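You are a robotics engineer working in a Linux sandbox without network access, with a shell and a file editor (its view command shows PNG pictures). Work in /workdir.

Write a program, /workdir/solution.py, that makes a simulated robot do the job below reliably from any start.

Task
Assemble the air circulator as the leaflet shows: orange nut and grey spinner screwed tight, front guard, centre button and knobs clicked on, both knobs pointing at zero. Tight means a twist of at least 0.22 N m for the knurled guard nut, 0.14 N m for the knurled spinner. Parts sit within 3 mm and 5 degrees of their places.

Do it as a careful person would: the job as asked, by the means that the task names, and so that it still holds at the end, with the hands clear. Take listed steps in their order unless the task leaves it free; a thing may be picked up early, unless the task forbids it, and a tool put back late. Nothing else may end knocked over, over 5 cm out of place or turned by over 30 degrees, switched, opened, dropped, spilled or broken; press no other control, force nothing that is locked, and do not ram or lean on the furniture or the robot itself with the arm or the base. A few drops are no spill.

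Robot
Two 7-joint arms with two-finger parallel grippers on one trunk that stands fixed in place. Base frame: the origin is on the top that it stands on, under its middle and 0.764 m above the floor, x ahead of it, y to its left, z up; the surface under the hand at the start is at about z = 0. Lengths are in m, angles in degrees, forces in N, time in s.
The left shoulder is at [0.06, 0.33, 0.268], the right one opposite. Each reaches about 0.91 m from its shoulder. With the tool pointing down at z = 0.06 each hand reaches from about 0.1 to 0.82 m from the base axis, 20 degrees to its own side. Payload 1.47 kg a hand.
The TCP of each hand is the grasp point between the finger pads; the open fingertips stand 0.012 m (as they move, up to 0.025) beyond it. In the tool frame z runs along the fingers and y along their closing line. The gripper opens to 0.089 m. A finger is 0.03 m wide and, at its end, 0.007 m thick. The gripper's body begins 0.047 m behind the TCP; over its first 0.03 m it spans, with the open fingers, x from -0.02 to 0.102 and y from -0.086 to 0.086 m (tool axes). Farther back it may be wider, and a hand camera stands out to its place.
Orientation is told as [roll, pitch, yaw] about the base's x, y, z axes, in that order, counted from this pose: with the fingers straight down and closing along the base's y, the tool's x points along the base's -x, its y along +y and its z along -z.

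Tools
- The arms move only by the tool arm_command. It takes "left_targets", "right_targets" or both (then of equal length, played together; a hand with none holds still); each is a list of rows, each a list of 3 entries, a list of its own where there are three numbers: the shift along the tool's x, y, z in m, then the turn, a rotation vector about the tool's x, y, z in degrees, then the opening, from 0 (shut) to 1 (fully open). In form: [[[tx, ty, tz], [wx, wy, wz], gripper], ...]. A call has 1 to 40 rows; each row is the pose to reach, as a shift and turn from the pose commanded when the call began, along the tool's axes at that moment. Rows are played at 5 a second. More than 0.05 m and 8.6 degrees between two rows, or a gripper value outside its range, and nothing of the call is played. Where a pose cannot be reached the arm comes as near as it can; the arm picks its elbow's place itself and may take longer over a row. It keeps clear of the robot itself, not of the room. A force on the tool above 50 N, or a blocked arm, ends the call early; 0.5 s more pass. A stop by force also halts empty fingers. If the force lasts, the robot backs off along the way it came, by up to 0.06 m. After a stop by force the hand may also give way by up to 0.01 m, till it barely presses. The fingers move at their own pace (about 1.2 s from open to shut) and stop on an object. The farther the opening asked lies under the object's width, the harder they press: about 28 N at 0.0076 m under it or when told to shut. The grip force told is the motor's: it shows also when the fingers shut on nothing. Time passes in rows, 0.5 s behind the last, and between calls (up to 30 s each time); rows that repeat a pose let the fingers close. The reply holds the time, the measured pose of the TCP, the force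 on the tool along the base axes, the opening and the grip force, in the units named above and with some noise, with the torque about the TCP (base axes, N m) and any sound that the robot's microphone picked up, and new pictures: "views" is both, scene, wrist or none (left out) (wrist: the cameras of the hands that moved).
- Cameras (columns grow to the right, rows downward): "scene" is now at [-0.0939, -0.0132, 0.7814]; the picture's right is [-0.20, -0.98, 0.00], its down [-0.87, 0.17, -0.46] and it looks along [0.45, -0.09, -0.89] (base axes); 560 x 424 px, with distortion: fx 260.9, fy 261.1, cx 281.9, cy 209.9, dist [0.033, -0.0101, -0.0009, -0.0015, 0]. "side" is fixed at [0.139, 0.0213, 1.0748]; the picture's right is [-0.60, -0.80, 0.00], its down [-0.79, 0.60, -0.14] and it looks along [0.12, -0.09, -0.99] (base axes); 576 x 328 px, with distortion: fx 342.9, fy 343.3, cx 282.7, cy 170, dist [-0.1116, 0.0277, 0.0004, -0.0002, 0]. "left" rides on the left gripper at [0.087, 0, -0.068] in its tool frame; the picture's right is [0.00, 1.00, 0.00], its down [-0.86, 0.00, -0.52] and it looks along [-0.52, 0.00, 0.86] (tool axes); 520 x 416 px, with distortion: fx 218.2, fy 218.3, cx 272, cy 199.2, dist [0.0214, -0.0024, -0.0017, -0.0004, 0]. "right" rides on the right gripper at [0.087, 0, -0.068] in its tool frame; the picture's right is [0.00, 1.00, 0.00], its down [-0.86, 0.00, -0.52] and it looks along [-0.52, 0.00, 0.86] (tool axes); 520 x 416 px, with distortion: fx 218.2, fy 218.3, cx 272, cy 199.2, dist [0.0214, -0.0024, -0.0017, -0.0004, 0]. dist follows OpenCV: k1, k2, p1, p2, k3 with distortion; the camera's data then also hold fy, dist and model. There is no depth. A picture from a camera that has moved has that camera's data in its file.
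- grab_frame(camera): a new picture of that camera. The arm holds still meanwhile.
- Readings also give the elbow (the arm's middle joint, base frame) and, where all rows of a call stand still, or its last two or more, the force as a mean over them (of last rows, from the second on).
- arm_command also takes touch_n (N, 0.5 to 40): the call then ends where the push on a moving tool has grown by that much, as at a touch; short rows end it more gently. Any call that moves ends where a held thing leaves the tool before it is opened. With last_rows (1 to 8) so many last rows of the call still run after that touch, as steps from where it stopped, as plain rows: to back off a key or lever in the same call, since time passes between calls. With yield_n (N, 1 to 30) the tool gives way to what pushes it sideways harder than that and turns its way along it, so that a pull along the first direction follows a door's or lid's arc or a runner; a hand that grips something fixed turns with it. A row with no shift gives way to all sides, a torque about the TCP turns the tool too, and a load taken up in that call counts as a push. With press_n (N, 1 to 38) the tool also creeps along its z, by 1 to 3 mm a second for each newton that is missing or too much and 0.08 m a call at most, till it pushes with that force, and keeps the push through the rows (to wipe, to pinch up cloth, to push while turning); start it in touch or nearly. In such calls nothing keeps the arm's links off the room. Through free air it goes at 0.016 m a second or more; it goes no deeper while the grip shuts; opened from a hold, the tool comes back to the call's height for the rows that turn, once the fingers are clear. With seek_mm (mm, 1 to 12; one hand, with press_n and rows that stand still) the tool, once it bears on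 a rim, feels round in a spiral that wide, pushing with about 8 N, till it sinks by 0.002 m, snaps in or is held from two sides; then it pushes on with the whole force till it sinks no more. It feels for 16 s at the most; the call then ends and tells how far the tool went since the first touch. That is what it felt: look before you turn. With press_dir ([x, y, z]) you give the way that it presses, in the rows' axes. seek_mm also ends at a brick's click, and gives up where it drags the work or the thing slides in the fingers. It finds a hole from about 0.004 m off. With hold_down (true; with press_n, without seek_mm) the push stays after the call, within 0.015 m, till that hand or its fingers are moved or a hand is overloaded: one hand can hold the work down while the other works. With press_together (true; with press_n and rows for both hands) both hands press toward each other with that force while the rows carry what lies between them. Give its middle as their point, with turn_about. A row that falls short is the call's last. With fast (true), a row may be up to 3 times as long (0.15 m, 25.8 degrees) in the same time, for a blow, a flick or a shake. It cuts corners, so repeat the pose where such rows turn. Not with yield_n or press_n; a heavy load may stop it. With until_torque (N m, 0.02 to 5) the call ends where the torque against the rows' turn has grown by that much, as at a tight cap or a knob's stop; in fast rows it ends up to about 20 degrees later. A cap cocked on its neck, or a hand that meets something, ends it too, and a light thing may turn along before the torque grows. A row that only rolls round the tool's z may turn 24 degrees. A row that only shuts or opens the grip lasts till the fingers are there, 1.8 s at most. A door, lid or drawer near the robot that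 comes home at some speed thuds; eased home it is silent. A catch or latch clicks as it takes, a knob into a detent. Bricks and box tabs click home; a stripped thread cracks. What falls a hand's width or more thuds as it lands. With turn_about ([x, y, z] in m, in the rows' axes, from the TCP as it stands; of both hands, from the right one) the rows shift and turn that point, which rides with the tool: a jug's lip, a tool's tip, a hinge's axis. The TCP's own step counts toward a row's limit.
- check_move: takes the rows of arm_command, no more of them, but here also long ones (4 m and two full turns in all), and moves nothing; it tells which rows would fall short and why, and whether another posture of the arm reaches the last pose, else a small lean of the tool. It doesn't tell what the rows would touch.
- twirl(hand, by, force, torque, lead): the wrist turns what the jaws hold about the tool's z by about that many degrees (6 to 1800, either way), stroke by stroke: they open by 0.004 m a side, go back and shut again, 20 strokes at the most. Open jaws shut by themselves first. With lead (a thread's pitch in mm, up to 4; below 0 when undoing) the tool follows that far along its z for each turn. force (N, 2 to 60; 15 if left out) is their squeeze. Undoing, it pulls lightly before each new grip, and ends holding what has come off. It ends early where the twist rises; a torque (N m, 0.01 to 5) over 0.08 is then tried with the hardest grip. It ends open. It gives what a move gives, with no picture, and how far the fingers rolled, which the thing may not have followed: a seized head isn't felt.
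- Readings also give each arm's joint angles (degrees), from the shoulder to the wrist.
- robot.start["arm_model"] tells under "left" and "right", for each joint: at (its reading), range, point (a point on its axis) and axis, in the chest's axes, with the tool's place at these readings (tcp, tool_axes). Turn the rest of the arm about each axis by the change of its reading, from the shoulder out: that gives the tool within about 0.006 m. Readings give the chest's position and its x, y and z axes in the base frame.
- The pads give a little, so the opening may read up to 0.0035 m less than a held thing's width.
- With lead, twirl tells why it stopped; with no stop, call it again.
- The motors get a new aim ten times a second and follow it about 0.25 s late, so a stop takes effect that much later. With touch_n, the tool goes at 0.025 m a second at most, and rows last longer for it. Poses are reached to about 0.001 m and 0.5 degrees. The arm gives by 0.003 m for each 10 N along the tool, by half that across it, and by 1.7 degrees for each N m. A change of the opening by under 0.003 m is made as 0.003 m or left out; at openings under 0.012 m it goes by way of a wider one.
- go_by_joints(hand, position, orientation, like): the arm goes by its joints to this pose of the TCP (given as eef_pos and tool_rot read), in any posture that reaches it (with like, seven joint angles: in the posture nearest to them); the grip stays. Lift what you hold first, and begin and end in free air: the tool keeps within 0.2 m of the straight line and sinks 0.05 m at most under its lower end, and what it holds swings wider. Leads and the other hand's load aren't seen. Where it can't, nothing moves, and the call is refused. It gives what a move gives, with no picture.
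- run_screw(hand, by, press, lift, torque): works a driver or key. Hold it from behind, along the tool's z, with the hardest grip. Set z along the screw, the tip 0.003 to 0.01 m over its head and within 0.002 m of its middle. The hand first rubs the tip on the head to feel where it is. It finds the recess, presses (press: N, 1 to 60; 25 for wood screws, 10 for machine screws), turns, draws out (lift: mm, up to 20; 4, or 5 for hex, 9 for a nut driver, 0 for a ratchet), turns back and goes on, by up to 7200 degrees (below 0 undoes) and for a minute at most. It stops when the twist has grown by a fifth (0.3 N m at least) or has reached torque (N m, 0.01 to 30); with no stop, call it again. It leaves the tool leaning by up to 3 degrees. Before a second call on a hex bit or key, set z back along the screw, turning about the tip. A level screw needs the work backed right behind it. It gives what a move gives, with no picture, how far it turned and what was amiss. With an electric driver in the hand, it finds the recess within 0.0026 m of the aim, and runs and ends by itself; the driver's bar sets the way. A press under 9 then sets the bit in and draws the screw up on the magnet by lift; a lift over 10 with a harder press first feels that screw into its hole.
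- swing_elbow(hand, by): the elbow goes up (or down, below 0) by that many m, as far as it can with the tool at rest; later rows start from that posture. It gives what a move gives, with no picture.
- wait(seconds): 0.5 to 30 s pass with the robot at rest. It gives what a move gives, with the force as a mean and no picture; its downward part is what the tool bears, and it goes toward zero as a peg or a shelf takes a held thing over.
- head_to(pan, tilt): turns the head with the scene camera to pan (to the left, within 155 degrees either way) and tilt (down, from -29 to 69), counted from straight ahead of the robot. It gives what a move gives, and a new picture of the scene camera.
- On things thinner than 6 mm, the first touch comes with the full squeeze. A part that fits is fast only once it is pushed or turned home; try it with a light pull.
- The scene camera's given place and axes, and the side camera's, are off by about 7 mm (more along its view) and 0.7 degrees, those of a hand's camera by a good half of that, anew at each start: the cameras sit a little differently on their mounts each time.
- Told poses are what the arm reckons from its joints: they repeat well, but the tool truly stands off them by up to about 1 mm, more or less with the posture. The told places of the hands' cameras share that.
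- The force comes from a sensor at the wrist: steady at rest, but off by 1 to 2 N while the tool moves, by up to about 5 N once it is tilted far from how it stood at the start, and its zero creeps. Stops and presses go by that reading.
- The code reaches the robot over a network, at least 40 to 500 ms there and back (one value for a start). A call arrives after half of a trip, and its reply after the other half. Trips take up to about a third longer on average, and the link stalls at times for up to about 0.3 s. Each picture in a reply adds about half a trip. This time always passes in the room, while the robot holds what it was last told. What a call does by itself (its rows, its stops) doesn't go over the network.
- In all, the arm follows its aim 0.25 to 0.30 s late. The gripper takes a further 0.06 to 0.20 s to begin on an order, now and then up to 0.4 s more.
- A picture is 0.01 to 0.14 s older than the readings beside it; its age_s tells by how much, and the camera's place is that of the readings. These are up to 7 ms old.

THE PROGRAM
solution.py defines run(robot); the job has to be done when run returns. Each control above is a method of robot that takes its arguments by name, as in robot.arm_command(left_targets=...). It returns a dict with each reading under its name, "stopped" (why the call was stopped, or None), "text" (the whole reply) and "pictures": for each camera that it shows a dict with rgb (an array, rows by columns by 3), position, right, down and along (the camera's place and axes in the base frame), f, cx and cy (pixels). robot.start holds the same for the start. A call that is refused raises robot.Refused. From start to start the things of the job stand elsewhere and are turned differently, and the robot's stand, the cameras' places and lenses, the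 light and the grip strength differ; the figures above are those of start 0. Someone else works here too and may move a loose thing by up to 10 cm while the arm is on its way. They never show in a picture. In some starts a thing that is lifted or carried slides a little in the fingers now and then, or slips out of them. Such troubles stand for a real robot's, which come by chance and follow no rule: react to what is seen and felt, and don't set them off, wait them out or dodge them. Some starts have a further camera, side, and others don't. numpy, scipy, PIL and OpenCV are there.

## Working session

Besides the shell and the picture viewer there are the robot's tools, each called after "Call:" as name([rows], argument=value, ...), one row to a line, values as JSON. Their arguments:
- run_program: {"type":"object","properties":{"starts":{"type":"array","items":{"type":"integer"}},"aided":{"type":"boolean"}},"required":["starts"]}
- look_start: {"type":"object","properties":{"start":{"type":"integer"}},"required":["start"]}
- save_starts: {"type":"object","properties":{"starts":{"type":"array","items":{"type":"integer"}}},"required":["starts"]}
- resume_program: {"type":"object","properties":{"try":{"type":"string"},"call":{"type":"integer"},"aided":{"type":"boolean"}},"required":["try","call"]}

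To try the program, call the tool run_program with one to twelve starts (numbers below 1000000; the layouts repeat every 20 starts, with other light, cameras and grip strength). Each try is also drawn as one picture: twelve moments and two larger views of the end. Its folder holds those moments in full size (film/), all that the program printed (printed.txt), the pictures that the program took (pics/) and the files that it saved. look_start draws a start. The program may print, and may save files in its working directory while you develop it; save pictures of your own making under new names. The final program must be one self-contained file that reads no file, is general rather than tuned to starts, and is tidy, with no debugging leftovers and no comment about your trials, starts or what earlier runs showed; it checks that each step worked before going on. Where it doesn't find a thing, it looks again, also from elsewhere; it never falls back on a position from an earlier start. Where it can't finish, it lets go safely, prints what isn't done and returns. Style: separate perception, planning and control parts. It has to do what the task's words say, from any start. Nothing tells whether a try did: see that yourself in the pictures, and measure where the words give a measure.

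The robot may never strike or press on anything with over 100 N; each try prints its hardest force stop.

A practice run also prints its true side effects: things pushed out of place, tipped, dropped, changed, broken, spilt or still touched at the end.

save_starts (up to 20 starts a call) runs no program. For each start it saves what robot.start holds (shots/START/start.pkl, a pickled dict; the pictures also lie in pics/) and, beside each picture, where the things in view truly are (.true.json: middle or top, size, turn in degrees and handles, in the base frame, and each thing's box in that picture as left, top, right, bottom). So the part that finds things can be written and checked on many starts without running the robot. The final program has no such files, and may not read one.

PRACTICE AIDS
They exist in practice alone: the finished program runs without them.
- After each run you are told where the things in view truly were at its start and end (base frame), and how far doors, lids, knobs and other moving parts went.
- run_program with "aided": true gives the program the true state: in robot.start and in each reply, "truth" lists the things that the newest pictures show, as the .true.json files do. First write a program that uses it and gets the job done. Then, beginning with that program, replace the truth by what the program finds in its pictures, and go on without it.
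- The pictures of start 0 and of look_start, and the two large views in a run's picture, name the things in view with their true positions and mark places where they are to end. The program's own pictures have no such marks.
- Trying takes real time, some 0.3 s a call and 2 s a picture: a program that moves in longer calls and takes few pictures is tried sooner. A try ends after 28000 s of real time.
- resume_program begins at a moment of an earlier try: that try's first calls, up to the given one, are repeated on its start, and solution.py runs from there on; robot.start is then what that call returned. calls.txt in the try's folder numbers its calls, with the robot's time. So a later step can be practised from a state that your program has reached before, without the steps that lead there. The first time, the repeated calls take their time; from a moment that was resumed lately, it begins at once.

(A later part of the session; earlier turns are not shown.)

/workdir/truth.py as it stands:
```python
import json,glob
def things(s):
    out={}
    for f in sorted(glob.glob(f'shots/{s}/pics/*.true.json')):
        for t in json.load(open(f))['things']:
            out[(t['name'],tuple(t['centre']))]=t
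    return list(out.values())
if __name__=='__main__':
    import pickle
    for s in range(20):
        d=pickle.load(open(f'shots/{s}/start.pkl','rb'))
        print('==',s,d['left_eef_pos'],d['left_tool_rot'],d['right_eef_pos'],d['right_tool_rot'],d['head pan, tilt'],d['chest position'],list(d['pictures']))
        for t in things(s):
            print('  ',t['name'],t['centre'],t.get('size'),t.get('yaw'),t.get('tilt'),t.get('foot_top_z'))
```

View /workdir/v/sc0.png

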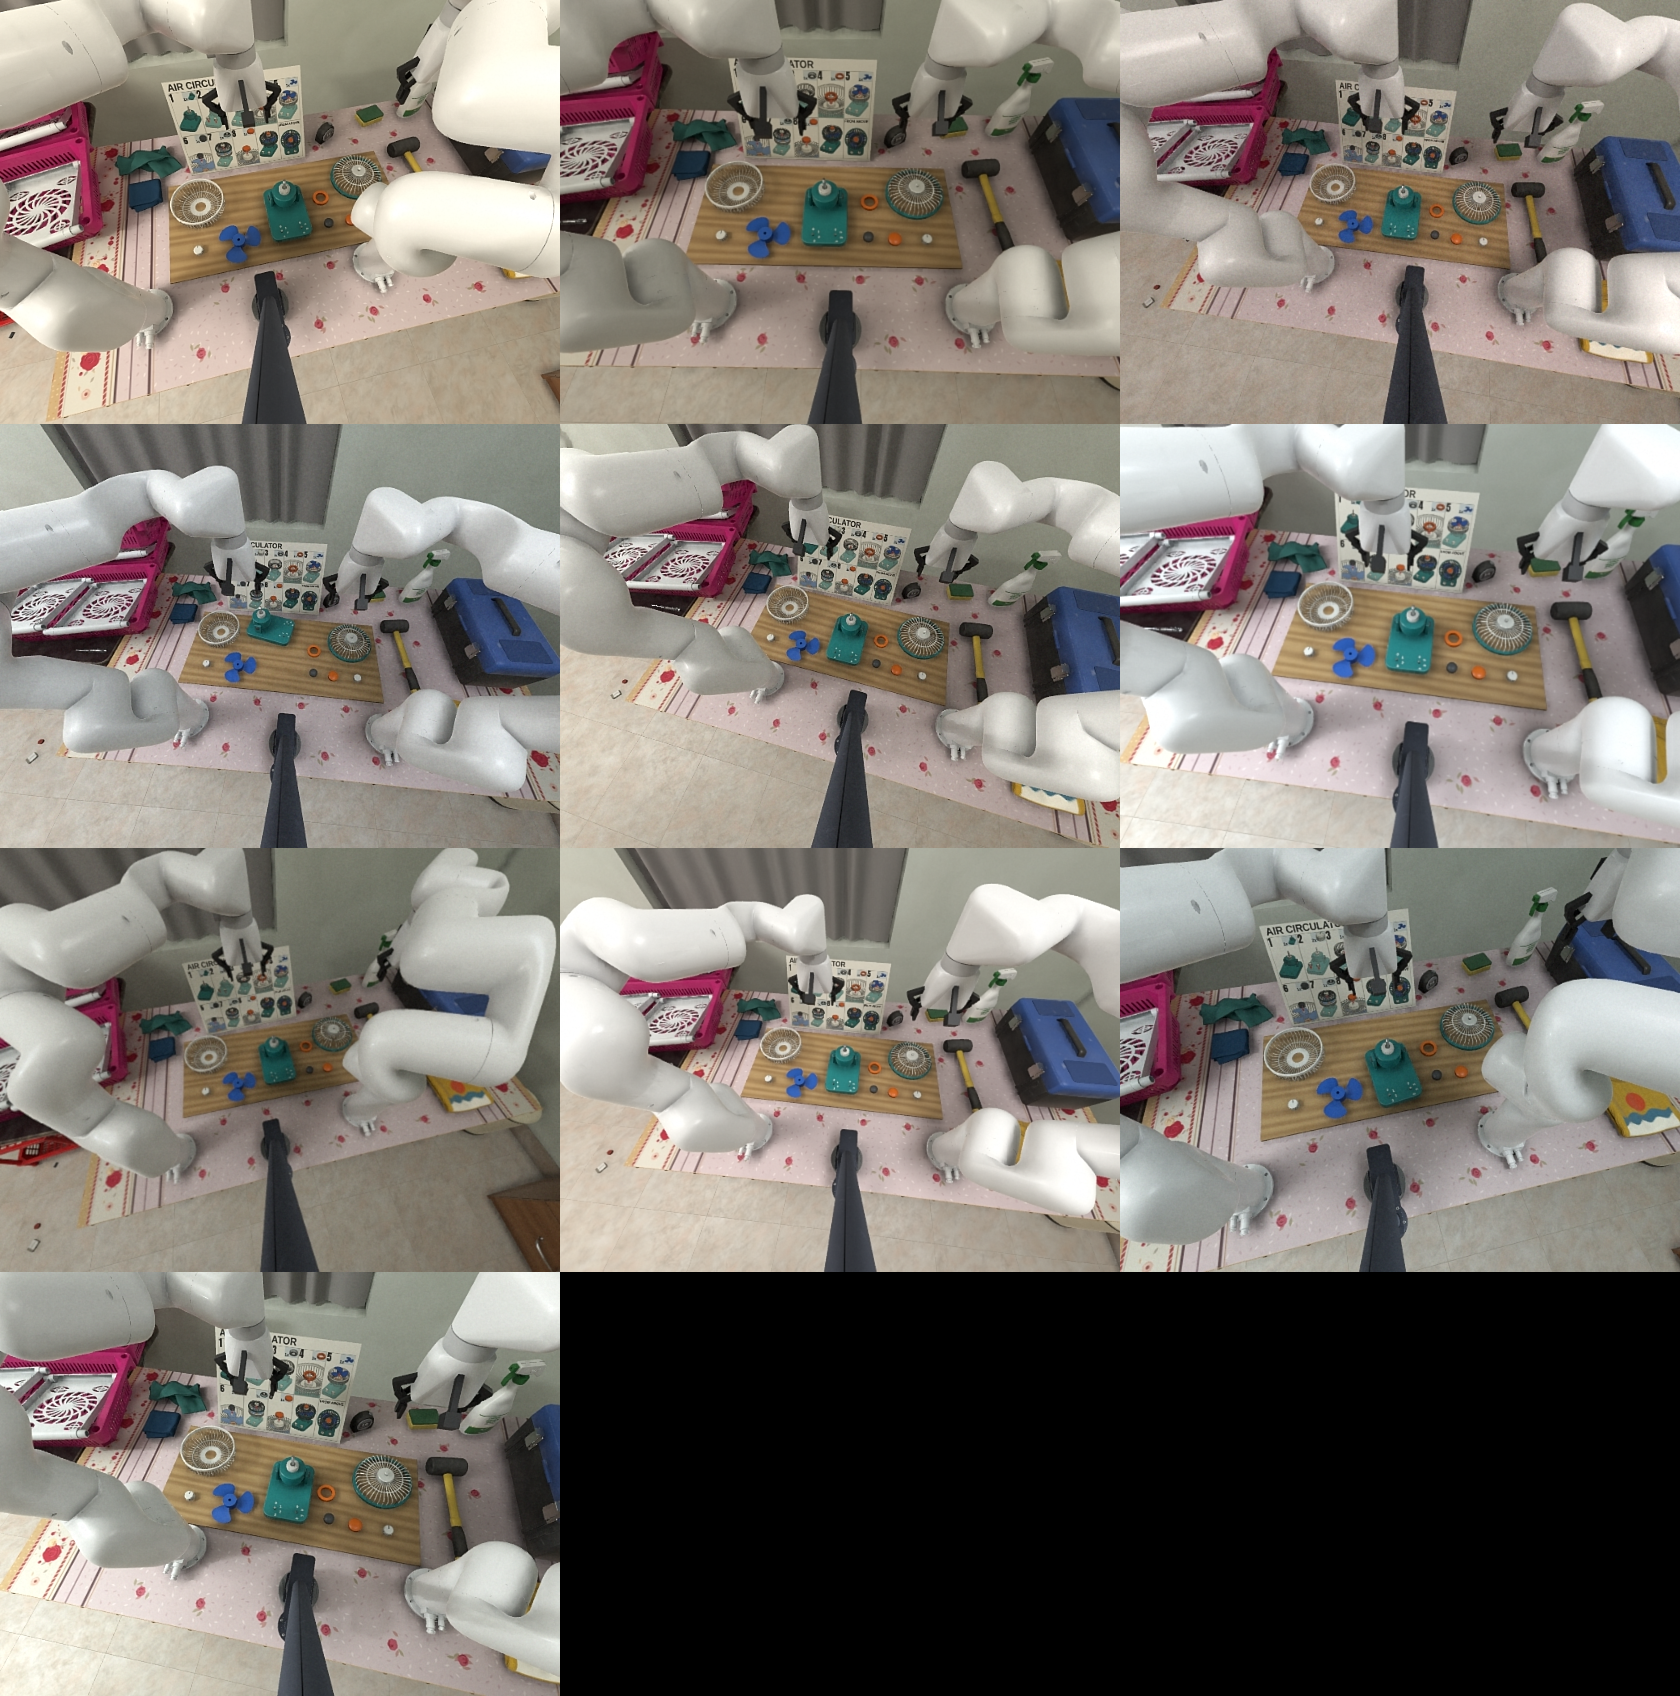

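```bash
cd /workdir; python3 -c "
from truth import things
import pickle
ab={'fan motor stand':'st','rear fan guard':'rg','fan rotor':'ro','knurled guard nut':'nu','knurled spinner':'sp','front fan guard':'fg','centre button':'bu','fan control knob':'kn','air circulator kit board':'BD','air circulator leaflet':'LF'}
for s in range(20):
    T=things(s); b=[t for t in T if 'board' in t['name']][0]
    d=pickle.load(open(f'shots/{s}/start.pkl','rb'))
    print(s,'BD',b['centre'][:2],b['yaw'],len(d['pictures']),' '.join('%s(%d,%d,%d)'%(ab[t['name']],round((t['centre'][0]-b['centre'][0])*1000),round((t['centre'][1]-b['centre'][1])*1000),t['yaw']) for t in T if t['name'] in ab and t is not b))
"
```

```text
0 BD [0.295, -0.108] -90.0 4 st(-23,0,-90) rg(66,275,-90) ro(-90,162,-90) nu(10,-125,-90) sp(-85,-124,-90) fg(64,-270,-90) bu(-91,-199,-90) kn(-89,291,-90) kn(-91,-289,-90) LF(298,87,-91)
1 BD [0.334, 0.05] -90.0 4 st(-24,0,-90) rg(65,275,-90) ro(-91,162,-90) nu(30,-131,111) sp(-85,-125,-90) fg(65,-270,-90) bu(-90,-200,-90) kn(-90,290,-90) kn(-90,-290,-90) LF(297,72,-91)
2 BD [0.299, 0.07] -90.0 4 st(-23,0,-90) rg(63,275,-90) ro(-92,161,-90) nu(11,-125,-90) sp(-84,-126,-90) fg(67,-270,-90) bu(-88,-201,-90) kn(-92,289,-90) kn(-87,-291,-90) LF(287,74,-90)
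3 BD [0.34, 0.031] -91.0 4 st(100,60,-13) rg(72,273,-91) ro(-86,164,-91) nu(7,-125,-91) sp(-88,-123,-91) fg(59,-271,-91) bu(-94,-198,-91) kn(-83,292,-91) kn(-96,-288,-91) LF(301,63,-89)
4 BD [0.297, 0.084] -90.0 4 st(-23,0,-90) rg(67,275,-90) ro(-89,162,-90) nu(9,-125,-90) sp(-86,-124,-90) fg(64,-270,-90) bu(-91,-199,-90) kn(-88,291,-90) kn(-91,-289,-90) LF(286,76,-90)
5 BD [0.345, 0.041] -90.0 4 st(-23,1,-90) rg(67,275,-90) ro(-89,163,-90) nu(9,-125,-90) sp(-86,-124,-90) fg(63,-270,-90) bu(-91,-199,-90) kn(-88,291,-90) kn(-92,-289,-90) LF(292,62,-91)
6 BD [0.343, -0.07] -90.0 4 st(-23,0,-90) rg(67,274,-90) ro(-89,162,-90) nu(26,-141,89) sp(-86,-125,-90) fg(63,-271,-90) bu(-92,-200,-90) kn(-88,290,-90) kn(-92,-290,-90) LF(295,69,-87)
7 BD [0.344, 0.04] -91.0 4 st(-24,1,-91) rg(69,274,-91) ro(-88,163,-91) nu(8,-125,-91) sp(-87,-123,-91) fg(60,-271,-91) bu(-94,-198,-91) kn(-86,292,-91) kn(-95,-288,-91) LF(290,61,-91)
8 BD [0.345, -0.08] -90.0 4 st(-56,3,-84) rg(65,275,-90) ro(-91,162,-90) nu(10,-125,-90) sp(-85,-125,-90) fg(65,-270,-90) bu(-90,-200,-90) kn(-90,290,-90) kn(-90,-290,-90) LF(290,80,-90)
9 BD [0.295, 0.07] -90.0 4 st(-23,0,-90) rg(65,275,-90) ro(-91,162,-90) nu(-6,-108,-171) sp(-85,-125,-90) fg(65,-270,-90) bu(-90,-200,-90) kn(-90,290,-90) kn(-90,-290,-90) LF(288,78,-91)
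10 BD [0.337, -0.17] -89.0 4 st(-24,0,-89) rg(62,276,-89) ro(-93,161,-89) nu(11,-124,-89) sp(-84,-126,-89) fg(68,-269,-89) bu(-88,-201,-89) kn(-94,289,-89) kn(-87,-291,-89) LF(306,112,-91)
11 BD [0.301, -0.161] -90.0 4 st(-23,0,-90) rg(66,275,-90) ro(-90,162,-90) nu(10,-125,-90) sp(-85,-125,-90) fg(65,-270,-90) bu(-90,-200,-90) kn(-89,290,-90) kn(-90,-290,-90) LF(295,82,-90)
12 BD [0.295, 0.07] -90.0 4 st(-23,0,-90) rg(65,275,-90) ro(-91,162,-90) nu(10,-125,-90) sp(-85,-125,-90) fg(65,-270,-90) bu(-90,-200,-90) kn(-90,290,-90) kn(-90,-290,-90) LF(290,80,-90)
13 BD [0.342, -0.193] -90.0 4 st(20,-3,-93) rg(66,275,-90) ro(-90,162,-90) nu(1,-116,95) sp(-86,-124,-90) fg(63,-270,-90) bu(-92,-199,-90) kn(-88,291,-90) kn(-92,-289,-90) LF(288,48,-91)Traceback (most recent call last):
  File "<string>", line 6, in <module>
    T=things(s); b=[t for t in T if 'board' in t['name']][0]
                   ~~~~~~~~~~~~~~~~~~~~~~~~~~~~~~~~~~~~~~^^^
IndexError: list index out of range
```

```bash
cd /workdir; python3 -c "
from truth import things
import pickle
ab={'fan motor stand':'st','rear fan guard':'rg','fan rotor':'ro','knurled guard nut':'nu','knurled spinner':'sp','front fan guard':'fg','centre button':'bu','fan control knob':'kn','air circulator kit board':'BD','air circulator leaflet':'LF'}
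for s in range(14,20):
    T=things(s)
    d=pickle.load(open(f'shots/{s}/start.pkl','rb'))
    print(s,len(d['pictures']),d['left_eef_pos'],d['right_eef_pos'],' '.join('%s(%d,%d,%d)'%(ab[t['name']],round((t['centre'][0])*1000),round((t['centre'][1])*1000),t['yaw']) for t in T if t['name'] in ab))
"
```

```text
14 4 [0.5121, 0.0261, 0.3462] [0.4183, -0.4482, 0.3442] st(272,-30,-90) rg(360,245,-90) ro(204,132,-90) nu(320,-142,-166) sp(210,-155,-90) fg(360,-300,-90) bu(205,-230,-90) kn(205,260,-90) kn(205,-320,-90) LF(590,54,-91)
15 4 [0.3162, -0.0522, 0.3795] [0.3881, -0.415, 0.3046] st(339,-132,-95) rg(360,145,-90) ro(204,32,-90) nu(310,-269,83) sp(210,-255,-90) fg(360,-400,-90) bu(205,-330,-90) kn(205,160,-90) kn(205,-420,-90) BD(295,-130,-90) LF(590,-45,-90)
16 4 [0.4626, -0.0122, 0.3129] [0.0683, -0.7307, 0.356] st(271,-230,-90) rg(360,45,-90) ro(204,-68,-90) nu(305,-355,-90) sp(210,-355,-90) fg(360,-500,-90) bu(205,-430,-90) kn(205,60,-90) kn(205,-520,-90) LF(580,-133,-90) BD(295,-230,-90)
17 4 [0.3795, 0.0964, 0.3384] [0.3797, -0.2645, 0.3224] st(349,17,-89) rg(404,312,-89) ro(250,196,-89) nu(354,-89,-89) sp(259,-90,-89) fg(430,-223,-4) bu(255,-165,-89) kn(248,325,-89) kn(257,-255,-89) BD(343,36,-89) LF(635,100,-90)
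18 4 [0.343, 0.1878, 0.3673] [0.3727, -0.1213, 0.3317] st(371,118,-14) rg(360,345,-90) ro(204,232,-90) nu(305,-55,-90) sp(210,-55,-90) fg(360,-200,-90) bu(205,-130,-90) kn(205,360,-90) kn(205,-220,-90) LF(585,150,-90) BD(295,70,-90)
19 4 [0.3863, 0.0637, 0.3419] [0.3326, -0.2069, 0.3705] st(315,30,-90) rg(406,304,-90) ro(249,192,-90) nu(348,-95,-90) sp(253,-94,-90) fg(402,-241,-90) bu(247,-169,-90) kn(251,321,-90) kn(247,-259,-90) BD(339,30,-90) LF(639,121,-92)
```

View /workdir/v/sc1.png

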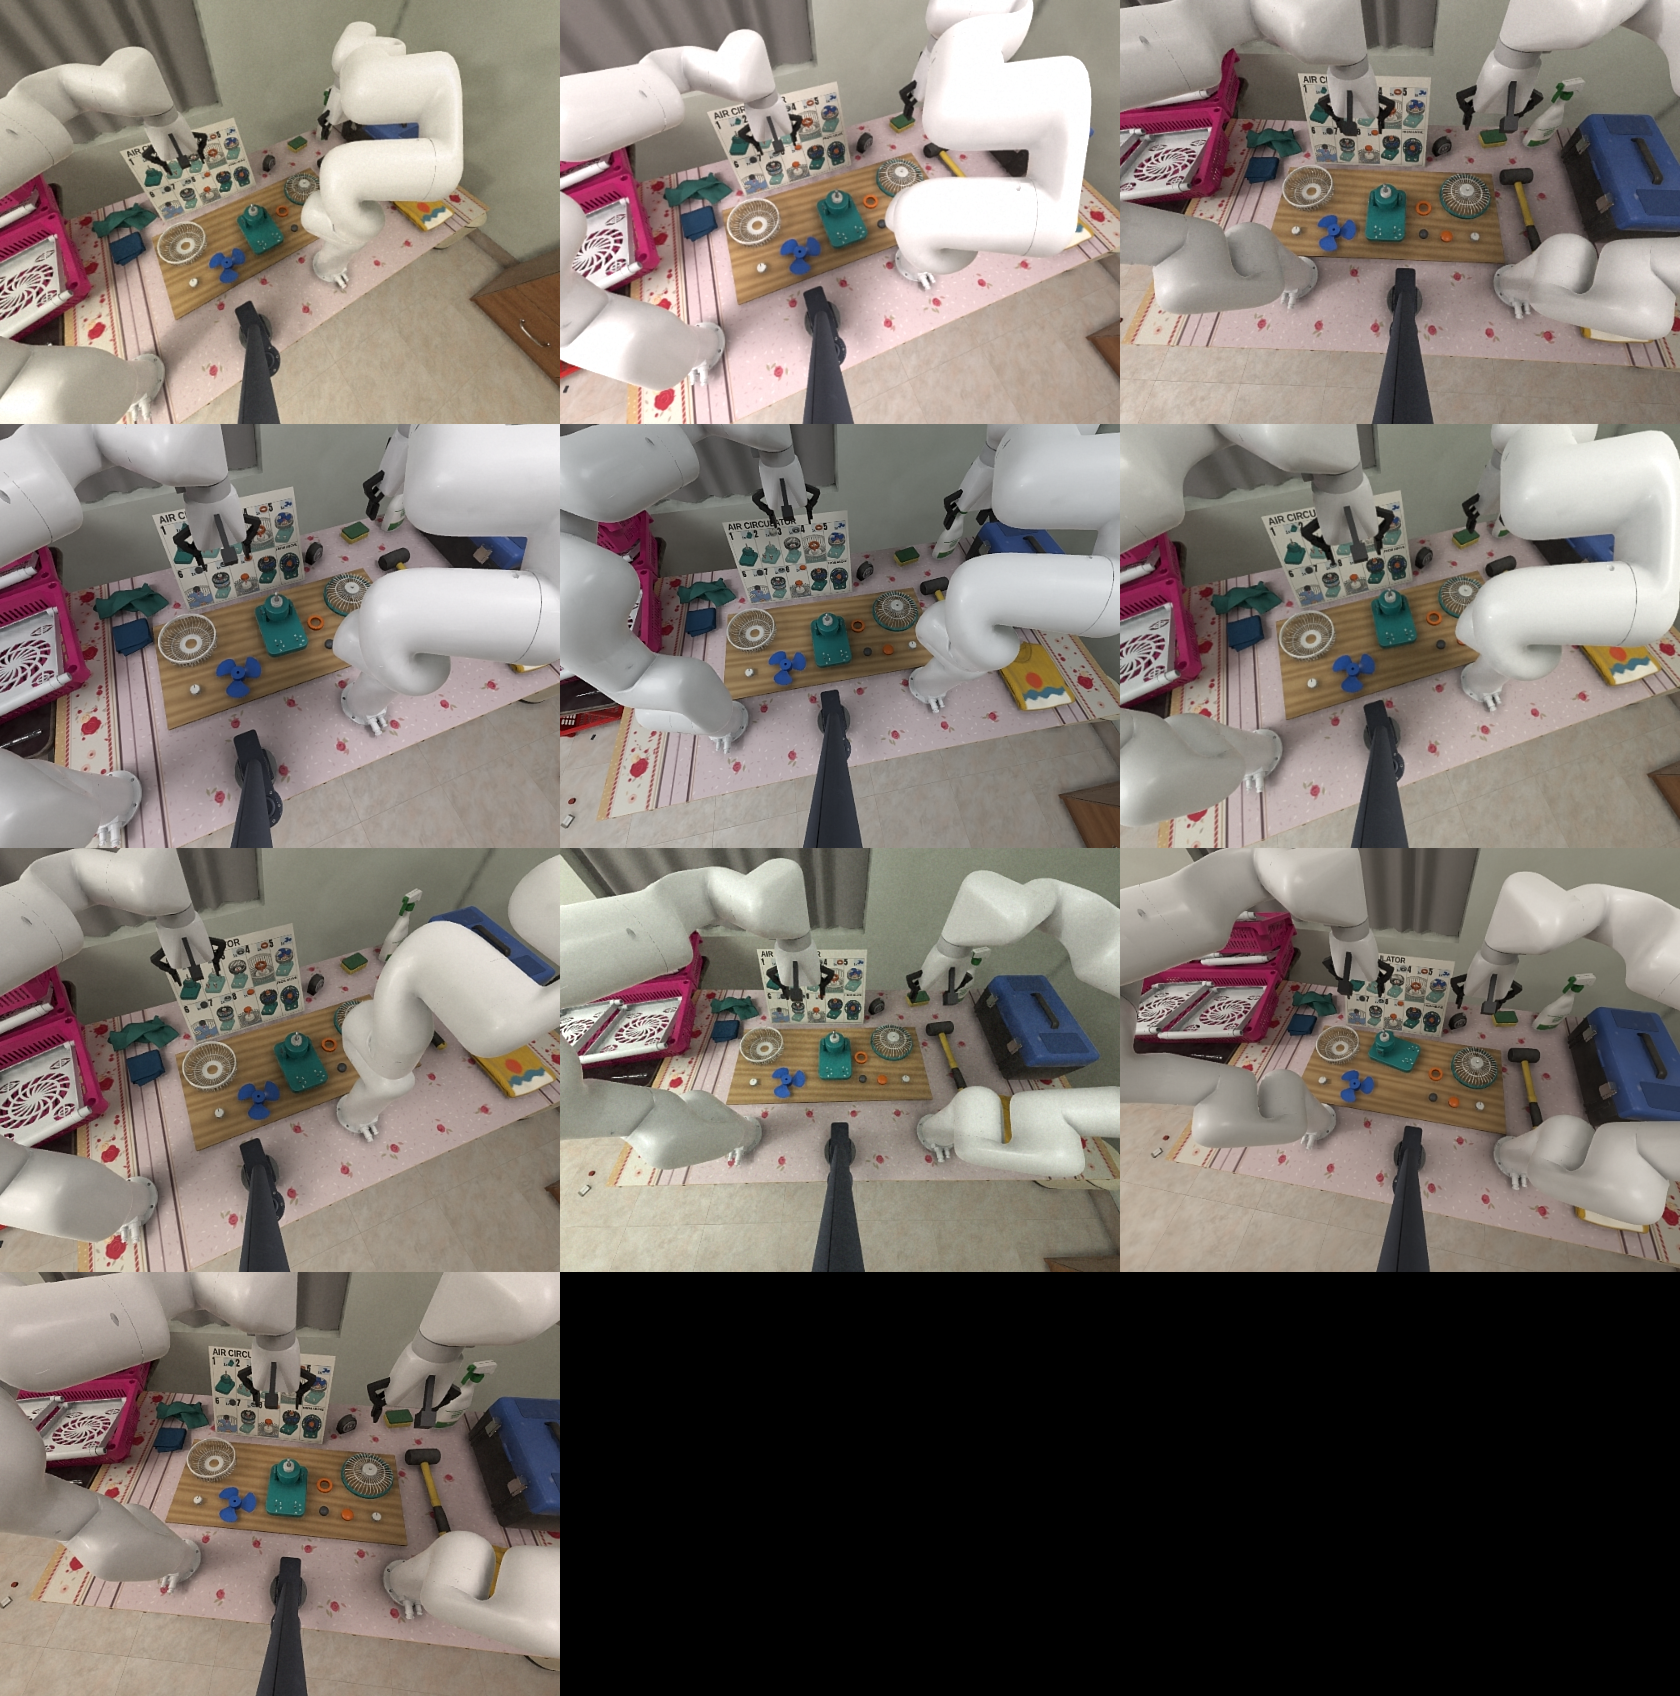

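```bash
cd /workdir; cat > lib0.py <<'E'
import numpy as np, pickle, os
from scipy.spatial.transform import Rotation as Rot
R0=np.diag([-1.,1,-1])
def rpy(r,p,y): return Rot.from_euler('xyz',[r,p,y],degrees=True).as_matrix()@R0
class Bot:
    def __init__(s,robot):
        s.r=robot; s.last=robot.start; s.grip={'left':1.,'right':1.}; s.n=0; s.st=dict(robot.start)
    def upd(s,rep):
        s.last=rep; s.st.update(rep); return rep
    def pose(s,h):
        return np.array(s.st[h+'_eef_pos']), rpy(*s.st[h+'_tool_rot'])
    def rows(s,h,p,R,g,step=0.04,ang=7.):
        p0,Rc=s.pose(h)
        d=Rc.T@(np.array(p)-p0); w=Rot.from_matrix(Rc.T@R).as_rotvec(degrees=True)
        n=int(max(1,np.ceil(np.linalg.norm(d)/step),np.ceil(np.linalg.norm(w)/ang)))
        return [[list(map(float,d*k/n)),list(map(float,w*k/n)),float(g)] for k in range(1,n+1)]
    def move(s,h,p,R,g=None,step=0.04,ang=7.,**kw):
        if g is not None: s.grip[h]=g
        rows=s.rows(h,p,R,s.grip[h],step,ang)
        if len(rows)>40:
            s.upd(s.r.arm_command(**{h+'_targets':rows[:40]},**kw)); return s.move(h,p,R,g,step,ang,**kw)
        rep=s.upd(s.r.arm_command(**{h+'_targets':rows},**kw))
        if rep['stopped']: print('stopped',rep['stopped'])
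        return rep
    def cmd(s,h,rows,**kw):
        s.grip[h]=rows[-1][2]
        return s.upd(s.r.arm_command(**{h+'_targets':rows},**kw))
    def shot(s,cam,tag):
        rep=s.r.grab_frame(camera=cam)
        pic=rep['pictures'][cam]
        d=dict(pic); d['st']={k:v for k,v in s.st.items() if k not in('pictures','text')}; d['truth']=rep.get('truth')
        pickle.dump(d,open(f'{tag}.pkl','wb'))
        return pic
    def look(s,h,target,dist,pitch,yaw,tag,g=None):
        R=rpy(0,0,yaw)@Rot.from_euler('y',pitch,degrees=True).as_matrix()
        cam=np.array(target)-dist*(R@np.array([-0.52,0,0.854]))
        p=cam-R@np.array([0.087,0,-0.068])
        s.move(h,p,R,g)
        print(tag,np.round(p,3),s.st[h+'_eef_pos'],s.st[h+'_tool_rot'],s.st[h+'_joint angles'])
        return s.shot(h,tag)
E
cat > solution.py <<'E'
import sys,os
sys.path.insert(0,'/workdir')
from lib0 import *
def run(robot):
    print(os.getcwd(),[a for a in dir(robot) if not a.startswith('_')])
    b=Bot(robot)
    print(robot.start.keys())
    # start 12: leaflet at 0.585,0.15
    b.move('right',[0.3,-0.35,0.35],rpy(0,0,0))
    print(b.last['text'])
    b.look('left',[0.585,0.15,0.135],0.27,25,0,'lf_all')
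    for i,y in enumerate([0.28,0.15,0.02]):
        b.look('left',[0.60,y,0.18],0.16,25,0,f'lf_t{i}')
        b.look('left',[0.55,y,0.08],0.16,15,0,f'lf_b{i}')
    r=robot.grab_frame(camera='left'); print(r['text'], r.keys())
E
```

```text
(no output)
```

Call:
run_program(starts=[12], aided=true)

```text
start 12: the program ran to its end; ended at 14 s after 16 calls; force stops 3, the hardest at 58 N; side effects: small fan leaflet is still touched; picture: runs/002_start12/film.png
truly, at the start (base frame, m): fan motor stand middle [0.272, 0.07, 0.082], turned -90.0 degrees; rear fan guard middle [0.36, 0.345, 0.032], turned -90.0 degrees; fan rotor middle [0.204, 0.232, 0.022], turned -90.0 degrees; knurled guard nut middle [0.305, -0.055, 0.015], turned -90.0 degrees; knurled spinner middle [0.21, -0.055, 0.019], turned -90.0 degrees; front fan guard middle [0.36, -0.2, 0.038], turned -90.0 degrees; centre button middle [0.205, -0.13, 0.017], turned -90.0 degrees; fan control knob middle [0.205, 0.36, 0.018], turned -90.0 degrees; fan control knob middle [0.205, -0.22, 0.018], turned -90.0 degrees; air circulator leaflet middle [0.585, 0.15, 0.133], turned -90.0 degrees; air circulator kit board middle [0.295, 0.07, 0.005], turned -90.0 degrees; rubber mallet middle [0.31, -0.4, 0.029], turned 6.0 degrees; tape measure middle [0.57, -0.125, 0.033], turned -60.0 degrees; spray bottle trigger middle [0.617, -0.466, 0.225], turned to -0.0 degrees (shut 0.0, open 20.0)
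truly, at the end (base frame, m): fan motor stand middle [0.272, 0.07, 0.082], turned -90.0 degrees; rear fan guard middle [0.36, 0.345, 0.032], turned -90.0 degrees; fan rotor middle [0.204, 0.232, 0.022], turned -90.0 degrees; knurled guard nut middle [0.305, -0.055, 0.015], turned -90.0 degrees; knurled spinner middle [0.21, -0.055, 0.019], turned -90.0 degrees; front fan guard middle [0.36, -0.2, 0.038], turned -90.0 degrees; centre button middle [0.205, -0.13, 0.017], turned -90.0 degrees; fan control knob middle [0.205, 0.36, 0.018], turned -90.0 degrees; fan control knob middle [0.205, -0.22, 0.018], turned -90.0 degrees; air circulator leaflet middle [0.598, 0.118, 0.133], turned -90.0 degrees; tape measure middle [0.569, -0.13, 0.033], turned -58.0 degrees; right tool box catch middle [0.288, -0.577, 0.132], turned to 0.0 degrees (shut 0.0, open 100.0); rubber mallet middle [0.31, -0.4, 0.029], turned 6.0 degrees; air circulator kit board middle [0.295, 0.07, 0.005], turned -90.0 degrees; spray bottle trigger middle [0.617, -0.466, 0.225], turned to -0.0 degrees (shut 0.0, open 20.0); left tool box catch middle [0.512, -0.577, 0.132], turned to 0.0 degrees (shut 0.0, open 100.0)
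truly, parts that move: spray bottle trigger turns from 0 (shut) to 20 (open) degrees: -0 at the start, -0 to -0 on the way, -0 at the end; right tool box catch turns from 0 (shut) to 100 (open) degrees: 0 at the start, 0 to 0 on the way, 0 at the end; left tool box catch turns from 0 (shut) to 100 (open) degrees: 0 at the start, 0 to 0 on the way, 0 at the end; tool box lid turns from 0 (shut) to 105 (open) degrees: -0 at the start, -0 to -0 on the way, -0 at the end
 'left_moment', 'left_finger_gap', 'left_finger_force', 'left_joint angles', 'left_elbow', 'right_eef_pos', 'right_tool_rot', 'right_contact_force', 'right_moment', 'right_finger_gap', 'right_finger_force', 'right_joint angles', 'right_elbow', 'chest position', 'chest axes', 'head pan, tilt', 'truth', 'pictures', 'arm_model'])
clock: 1.6
left_eef_pos: [0.3721, 0.1232, 0.3181]
left_tool_rot: [0.0, 0.0, 0.1]
left_contact_force: [0.0, 0.0, 0.1]
left_moment: [0.0, -0.01, 0.0]
left_finger_gap: 0.0888
left_finger_force: 0.0
left_joint angles: [61.1, -22.3, -22.7, 122.3, -8.6, 78.7, -138.3]
left_elbow: [0.0459, 0.398, 0.5572]
right_eef_pos: [0.2992, -0.3499, 0.3501]
right_tool_rot: [0.2, 0.0, 0.0]
right_contact_force: [0.1, 0.1, 0.0]
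right_moment: [-0.01, 0.01, 0.0]
right_finger_gap: 0.0888
right_finger_force: 0.1
right_joint angles: [50.8, -58.3, -28.6, 132.6, -24.4, 101.0, -150.3]
right_elbow: [-0.0629, -0.5199, 0.4611]
right joints allow a turn about the tool's z of: [360.0, -90.0]
chest position: [-0.0, -0.0001, 0.2678]
chest axes: [[1.0, -0.0001, 0.0], [0.0001, 1.0, 0.0], [0.0, 0.0, 1.0]]
head pan, tilt: [2.2, 63.1]
lf_all [0.605 0.15  0.305] [0.5862, 0.148, 0.3053] [0.1, 23.0, -0.1] [21.5, 51.7, -21.6, 26.7, 22.6, 125.6, -166.1]
lf_t0 [0.632 0.28  0.241] [0.6308, 0.2808, 0.2401] [0.0, 24.9, 0.0] [5.3, 60.2, -6.3, 21.3, 7.0, 123.4, -176.5]
stopped stopped in row 3 (left hand): the force on the tool passed its limit at 57 N (the readings are from after the stop); the commanded pose is now the measured one
lf_b0 [0.571 0.28  0.145] [0.5926, 0.2793, 0.1918] [0.1, 10.4, -1.0] [-2.4, 22.8, 9.2, 91.7, -2.7, 76.2, -173.8]
lf_t1 [0.632 0.15  0.241] [0.6253, 0.1722, 0.2285] [-0.3, 23.3, 0.1] [10.0, 57.8, 11.3, 28.2, -2.5, 116.8, -162.6]
stopped stopped in row 3 (left hand): the force on the tool passed its limit at 58 N (the readings are from after the stop); the commanded pose is now the measured one
lf_b1 [0.571 0.15  0.145] [0.5925, 0.1544, 0.193] [-0.4, 11.3, 0.3] [6.3, 28.8, 13.7, 83.2, -2.4, 79.3, -160.0]
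lf_t2 [0.632 0.02  0.241] [0.6156, 0.0769, 0.2172] [-0.4, 20.1, 0.1] [17.8, 60.9, 14.2, 24.6, -3.3, 113.2, -153.8]
stopped stopped in row 3 (left hand): the force on the tool passed its limit at 56 N (the readings are from after the stop); the commanded pose is now the measured one
lf_b2 [0.571 0.02  0.145] [0.5897, 0.0278, 0.1935] [-0.6, 12.0, 0.8] [17.4, 40.6, 16.2, 64.9, -3.7, 85.6, -147.7]
taken dict_keys(['stopped', 'text', 'taken', 'truth', 'pictures'])
```

```bash
cd /workdir; ls runs/002_start12 runs/002_start12/pics; head -c 600 runs/002_start12/printed.txt; cat runs/002_start12/calls.txt | cut -c1-200 | head -5; cat > solution.py <<'E'
import sys,os
sys.path.insert(0,'/workdir')
from lib0 import *
def run(robot):
    b=Bot(robot)
    b.move('right',[0.3,-0.4,0.35],rpy(0,0,0))
    b.look('left',[0.585,0.15,0.135],0.27,-20,0,'lf_all')
    for i,y in enumerate([0.28,0.15,0.02]):
        b.look('left',[0.60,y,0.17],0.18,-20,0,f'lf_t{i}')
        b.look('left',[0.54,y,0.07],0.18,-12,0,f'lf_b{i}')
    b.move('left',[0.4,0.1,0.3],rpy(0,0,0))
E
```

```text
runs/002_start12:
calls.txt
film
film.png
lf_all.pkl
lf_b0.pkl
lf_b1.pkl
lf_b2.pkl
lf_t0.pkl
lf_t1.pkl
lf_t2.pkl
pics
printed.txt
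solution.py

runs/002_start12/pics:
000_left.json
000_left.png
000_right.json
000_right.png
000_scene.json
000_scene.png
000_side.json
000_side.png
003_left.json
003_left.png
006_left.json
006_left.png
008_left.json
008_left.png
010_left.json
010_left.png
013_left.json
013_left.png
015_left.json
015_left.png
017_left.json
017_left.png
018_left.json
018_left.png
/workdir/runs/002_start12 ['Refused', 'start']
dict_keys(['stopped', 'text', 'clock', 'left_eef_pos', 'left_tool_rot', 'left_contact_force', 'left_moment', 'left_finger_gap', 'left_finger_force', 'left_joint angles', 'left_elbow', 'right_eef_pos', 'right_tool_rot', 'right_contact_force', 'right_moment', 'right_finger_gap', 'right_finger_force', 'right_joint angles', 'right_elbow', 'chest position', 'chest axes', 'head pan, tilt', 'truth', 'pictures', 'arm_model'])
clock: 1.6
left_eef_pos: [0.3721, 0.1232, 0.3181]
left_tool_rot: [0.0, 0.0, 0.1]
left_contact_force: [0.0, 0.0, 0.1]
left_moment: [1 1.6 s arm_command
2 3.8 s arm_command
3 3.8 s grab_frame
4 5.4 s arm_command
5 5.4 s grab_frame
```

Call:
run_program(starts=[12], aided=true)

```text
start 12: the program ran to its end; ended at 15 s after 16 calls; force stops 0; side effects: none; picture: runs/003_start12/film.png
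truly, at the start (base frame, m): fan motor stand middle [0.272, 0.07, 0.082], turned -90.0 degrees; rear fan guard middle [0.36, 0.345, 0.032], turned -90.0 degrees; fan rotor middle [0.204, 0.232, 0.022], turned -90.0 degrees; knurled guard nut middle [0.305, -0.055, 0.015], turned -90.0 degrees; knurled spinner middle [0.21, -0.055, 0.019], turned -90.0 degrees; front fan guard middle [0.36, -0.2, 0.038], turned -90.0 degrees; centre button middle [0.205, -0.13, 0.017], turned -90.0 degrees; fan control knob middle [0.205, 0.36, 0.018], turned -90.0 degrees; fan control knob middle [0.205, -0.22, 0.018], turned -90.0 degrees; air circulator leaflet middle [0.585, 0.15, 0.133], turned -90.0 degrees; air circulator kit board middle [0.295, 0.07, 0.005], turned -90.0 degrees; rubber mallet middle [0.31, -0.4, 0.029], turned 6.0 degrees; tape measure middle [0.57, -0.125, 0.033], turned -60.0 degrees; spray bottle trigger middle [0.617, -0.466, 0.225], turned to -0.0 degrees (shut 0.0, open 20.0)
truly, at the end (base frame, m): fan motor stand middle [0.272, 0.07, 0.082], turned -90.0 degrees; rear fan guard middle [0.36, 0.345, 0.032], turned -90.0 degrees; fan rotor middle [0.204, 0.232, 0.022], turned -90.0 degrees; knurled guard nut middle [0.305, -0.055, 0.015], turned -90.0 degrees; knurled spinner middle [0.21, -0.055, 0.019], turned -90.0 degrees; front fan guard middle [0.36, -0.2, 0.038], turned -90.0 degrees; centre button middle [0.205, -0.13, 0.017], turned -90.0 degrees; fan control knob middle [0.205, 0.36, 0.018], turned -90.0 degrees; fan control knob middle [0.205, -0.22, 0.018], turned -90.0 degrees; right tool box catch middle [0.288, -0.577, 0.132], turned to 0.0 degrees (shut 0.0, open 100.0); air circulator leaflet middle [0.585, 0.15, 0.133],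 turned -90.0 degrees; air circulator kit board middle [0.295, 0.07, 0.005], turned -90.0 degrees; rubber mallet middle [0.31, -0.4, 0.029], turned 6.0 degrees; spray bottle trigger middle [0.617, -0.466, 0.225], turned to -0.0 degrees (shut 0.0, open 20.0); left tool box catch middle [0.512, -0.577, 0.132], turned to 0.0 degrees (shut 0.0, open 100.0); tool box lid middle [0.4, -0.687, 0.166], turned to -0.0 degrees (shut 0.0, open 105.0)
truly, parts that move: spray bottle trigger turns from 0 (shut) to 20 (open) degrees: -0 at the start, -0 to -0 on the way, -0 at the end; right tool box catch turns from 0 (shut) to 100 (open) degrees: 0 at the start, 0 to 0 on the way, 0 at the end; left tool box catch turns from 0 (shut) to 100 (open) degrees: 0 at the start, 0 to 0 on the way, 0 at the end; tool box lid turns from 0 (shut) to 105 (open) degrees: -0 at the start, -0 to -0 on the way, -0 at the end
lf_all [0.479 0.15  0.27 ] [0.4789, 0.1494, 0.2699] [0.0, -19.9, -0.1] [54.8, -18.3, -25.8, 132.4, -23.3, 48.7, -138.0]
lf_t0 [0.564 0.28  0.248] [0.5648, 0.2809, 0.2482] [-0.1, -19.9, -0.1] [51.2, -9.1, -43.6, 127.4, -13.3, 40.0, -164.5]
lf_b0 [0.516 0.28  0.152] [0.5153, 0.2796, 0.1519] [0.2, -12.0, 0.3] [51.1, -4.7, -44.3, 138.0, -8.8, 33.7, -166.3]
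lf_t1 [0.564 0.15  0.248] [0.565, 0.1498, 0.2491] [0.0, -20.1, -0.1] [55.9, -0.6, -34.0, 120.4, -11.5, 41.9, -150.9]
lf_b1 [0.516 0.15  0.152] [0.5151, 0.1505, 0.1517] [0.1, -12.3, -0.1] [55.0, 2.9, -32.2, 131.2, -5.8, 35.2, -152.7]
lf_t2 [0.564 0.02  0.248] [0.565, 0.0193, 0.2495] [-0.4, -19.6, 0.2] [64.9, 13.3, -32.7, 105.1, -4.7, 47.2, -143.3]
lf_b2 [0.516 0.02  0.152] [0.5165, 0.0211, 0.1519] [0.4, -12.2, 0.1] [63.1, 15.7, -28.3, 115.7, -0.2, 40.7, -143.4]
```

```bash
cd /workdir; cat > mont.py <<'E'
import sys,pickle,cv2,numpy as np
def load(f):
    if f.endswith('.pkl'): return pickle.load(open(f,'rb'))['rgb'][:,:,::-1]
    return cv2.imread(f)
def mont(fs,out,cols=3,scale=1.,rot=False,crop=None):
    ims=[]
    for f in fs:
        i=load(f)
        if crop: i=i[crop[1]:crop[3],crop[0]:crop[2]]
        if rot: i=i[::-1,::-1]
        i=cv2.resize(np.ascontiguousarray(i),None,fx=scale,fy=scale,interpolation=cv2.INTER_CUBIC)
        cv2.putText(i,f.split('/')[-1][:-4],(3,14),0,0.5,(0,255,255),1)
        ims.append(i)
    H=max(i.shape[0] for i in ims); W=max(i.shape[1] for i in ims)
    ims=[np.pad(i,((0,H-i.shape[0]),(0,W-i.shape[1]),(0,0))) for i in ims]
    while len(ims)%cols: ims.append(np.zeros_like(ims[0]))
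    cv2.imwrite(out,np.vstack([np.hstack(ims[k:k+cols]) for k in range(0,len(ims),cols)]))
if __name__=='__main__':
    import argparse
    a=argparse.ArgumentParser(); a.add_argument('fs',nargs='+'); a.add_argument('-c',type=int,default=3); a.add_argument('-s',type=float,default=1); a.add_argument('-r',action='store_true'); a.add_argument('-k',type=int,nargs=4); a.add_argument('-o',default='v/m.png')
    a=a.parse_args(); mont(a.fs,a.o,a.c,a.s,a.r,a.k)
E
D=runs/003_start12; python3 mont.py $D/lf_t0.pkl $D/lf_t2.pkl $D/lf_b0.pkl $D/lf_b2.pkl -c 2 -s 2.2 -r -k 60 40 480 340
```

```text
(no output)
```

View /workdir/v/m.png

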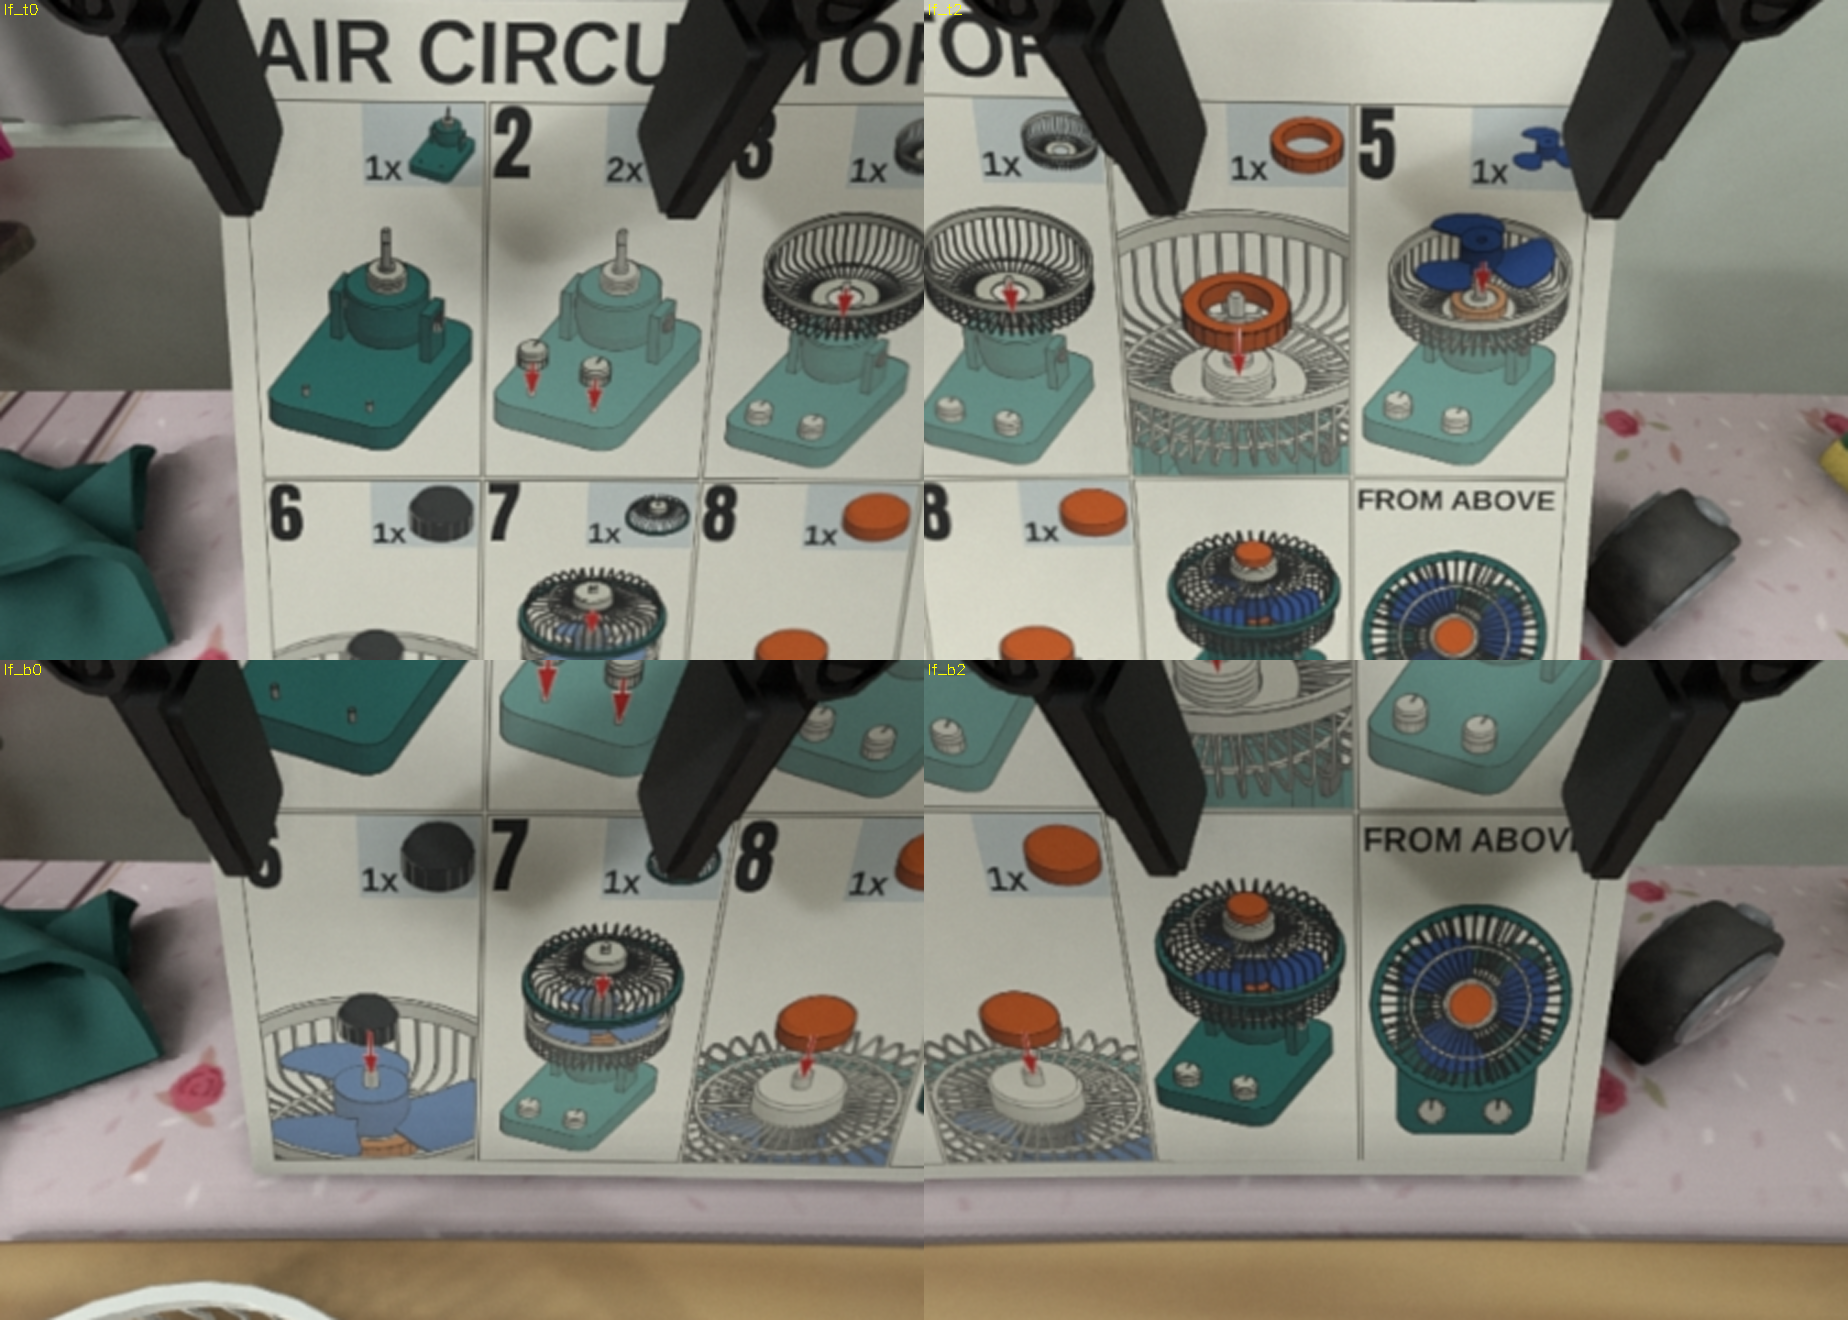

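```bash
cd /workdir; cat > solution.py <<'E'
import sys,os
sys.path.insert(0,'/workdir')
from lib0 import *
def run(robot):
    b=Bot(robot)
    b.move('right',[0.3,-0.4,0.35],rpy(0,0,0))
    def view(h,tgt,z,yaw,tag,off=0.0,pitch=0):
        # TCP at height z; target lies 'off' toward the camera side of the TCP
        R=rpy(0,0,yaw)@Rot.from_euler('y',pitch,degrees=True).as_matrix()
        p=np.array([tgt[0],tgt[1],z])-off*rpy(0,0,yaw)[:,0]
        b.move(h,p,R); print(tag,b.st[h+'_eef_pos'],b.st[h+'_tool_rot'],b.st[h+'_joint angles'])
        b.shot(h,tag)
    sh=(0.305,0.07)
    view('left',sh,0.22,0,'st_0',0.03)
    view('left',sh,0.14,0,'st_1',0.04)
    view('left',sh,0.22,0,'st_1b',0.07)
    view('left',sh,0.22,-80,'st_2',0.03)
    view('left',sh,0.14,-80,'st_3',0.04)
    view('left',sh,0.22,-80,'st_3b',0.00)
    view('left',sh,0.22,-170,'st_4',0.03)
    view('left',sh,0.14,-170,'st_5',0.04)
    view('left',sh,0.22,-170,'st_5b',0.0)
    view('left',(0.2,0.07),0.2,-90,'pin_0',0.02)
    view('left',(0.2,0.07),0.07,-90,'pin_1',0.02)
    view('left',(0.2,0.07),0.2,-90,'pin_2',0.02)
    view('left',(0.204,0.232),0.15,-45,'ro_0',0.02)
    view('left',(0.204,0.232),0.055,-45,'ro_1',0.05)
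    view('left',(0.204,0.232),0.15,-45,'ro_2',0.02)
    view('left',(0.36,0.345),0.15,0,'rg_0',0.03)
    view('left',(0.36,0.345),0.075,0,'rg_1',0.05)
    view('left',(0.36,0.345),0.15,0,'rg_2',0.08)
    view('left',(0.205,0.36),0.12,0,'kn_0',0.05)
    view('left',(0.205,0.36),0.04,0,'kn_1',0.04)
    b.move('left',[0.3,0.36,0.3],rpy(0,0,0))
    view('right',(0.36,-0.2),0.17,0,'fg_0',0.03)
    view('right',(0.36,-0.2),0.09,0,'fg_1',0.05)
    view('right',(0.305,-0.055),0.12,0,'nu_0',0.03)
    view('right',(0.205,-0.13),0.08,0,'bu_0',0.05)
    view('right',(0.205,-0.13),0.04,0,'bu_1',0.04)
    b.move('right',[0.3,-0.2,0.3],rpy(0,0,0))
E
cat >> lib0.py <<'E'
E
```

```text
(no output)
```

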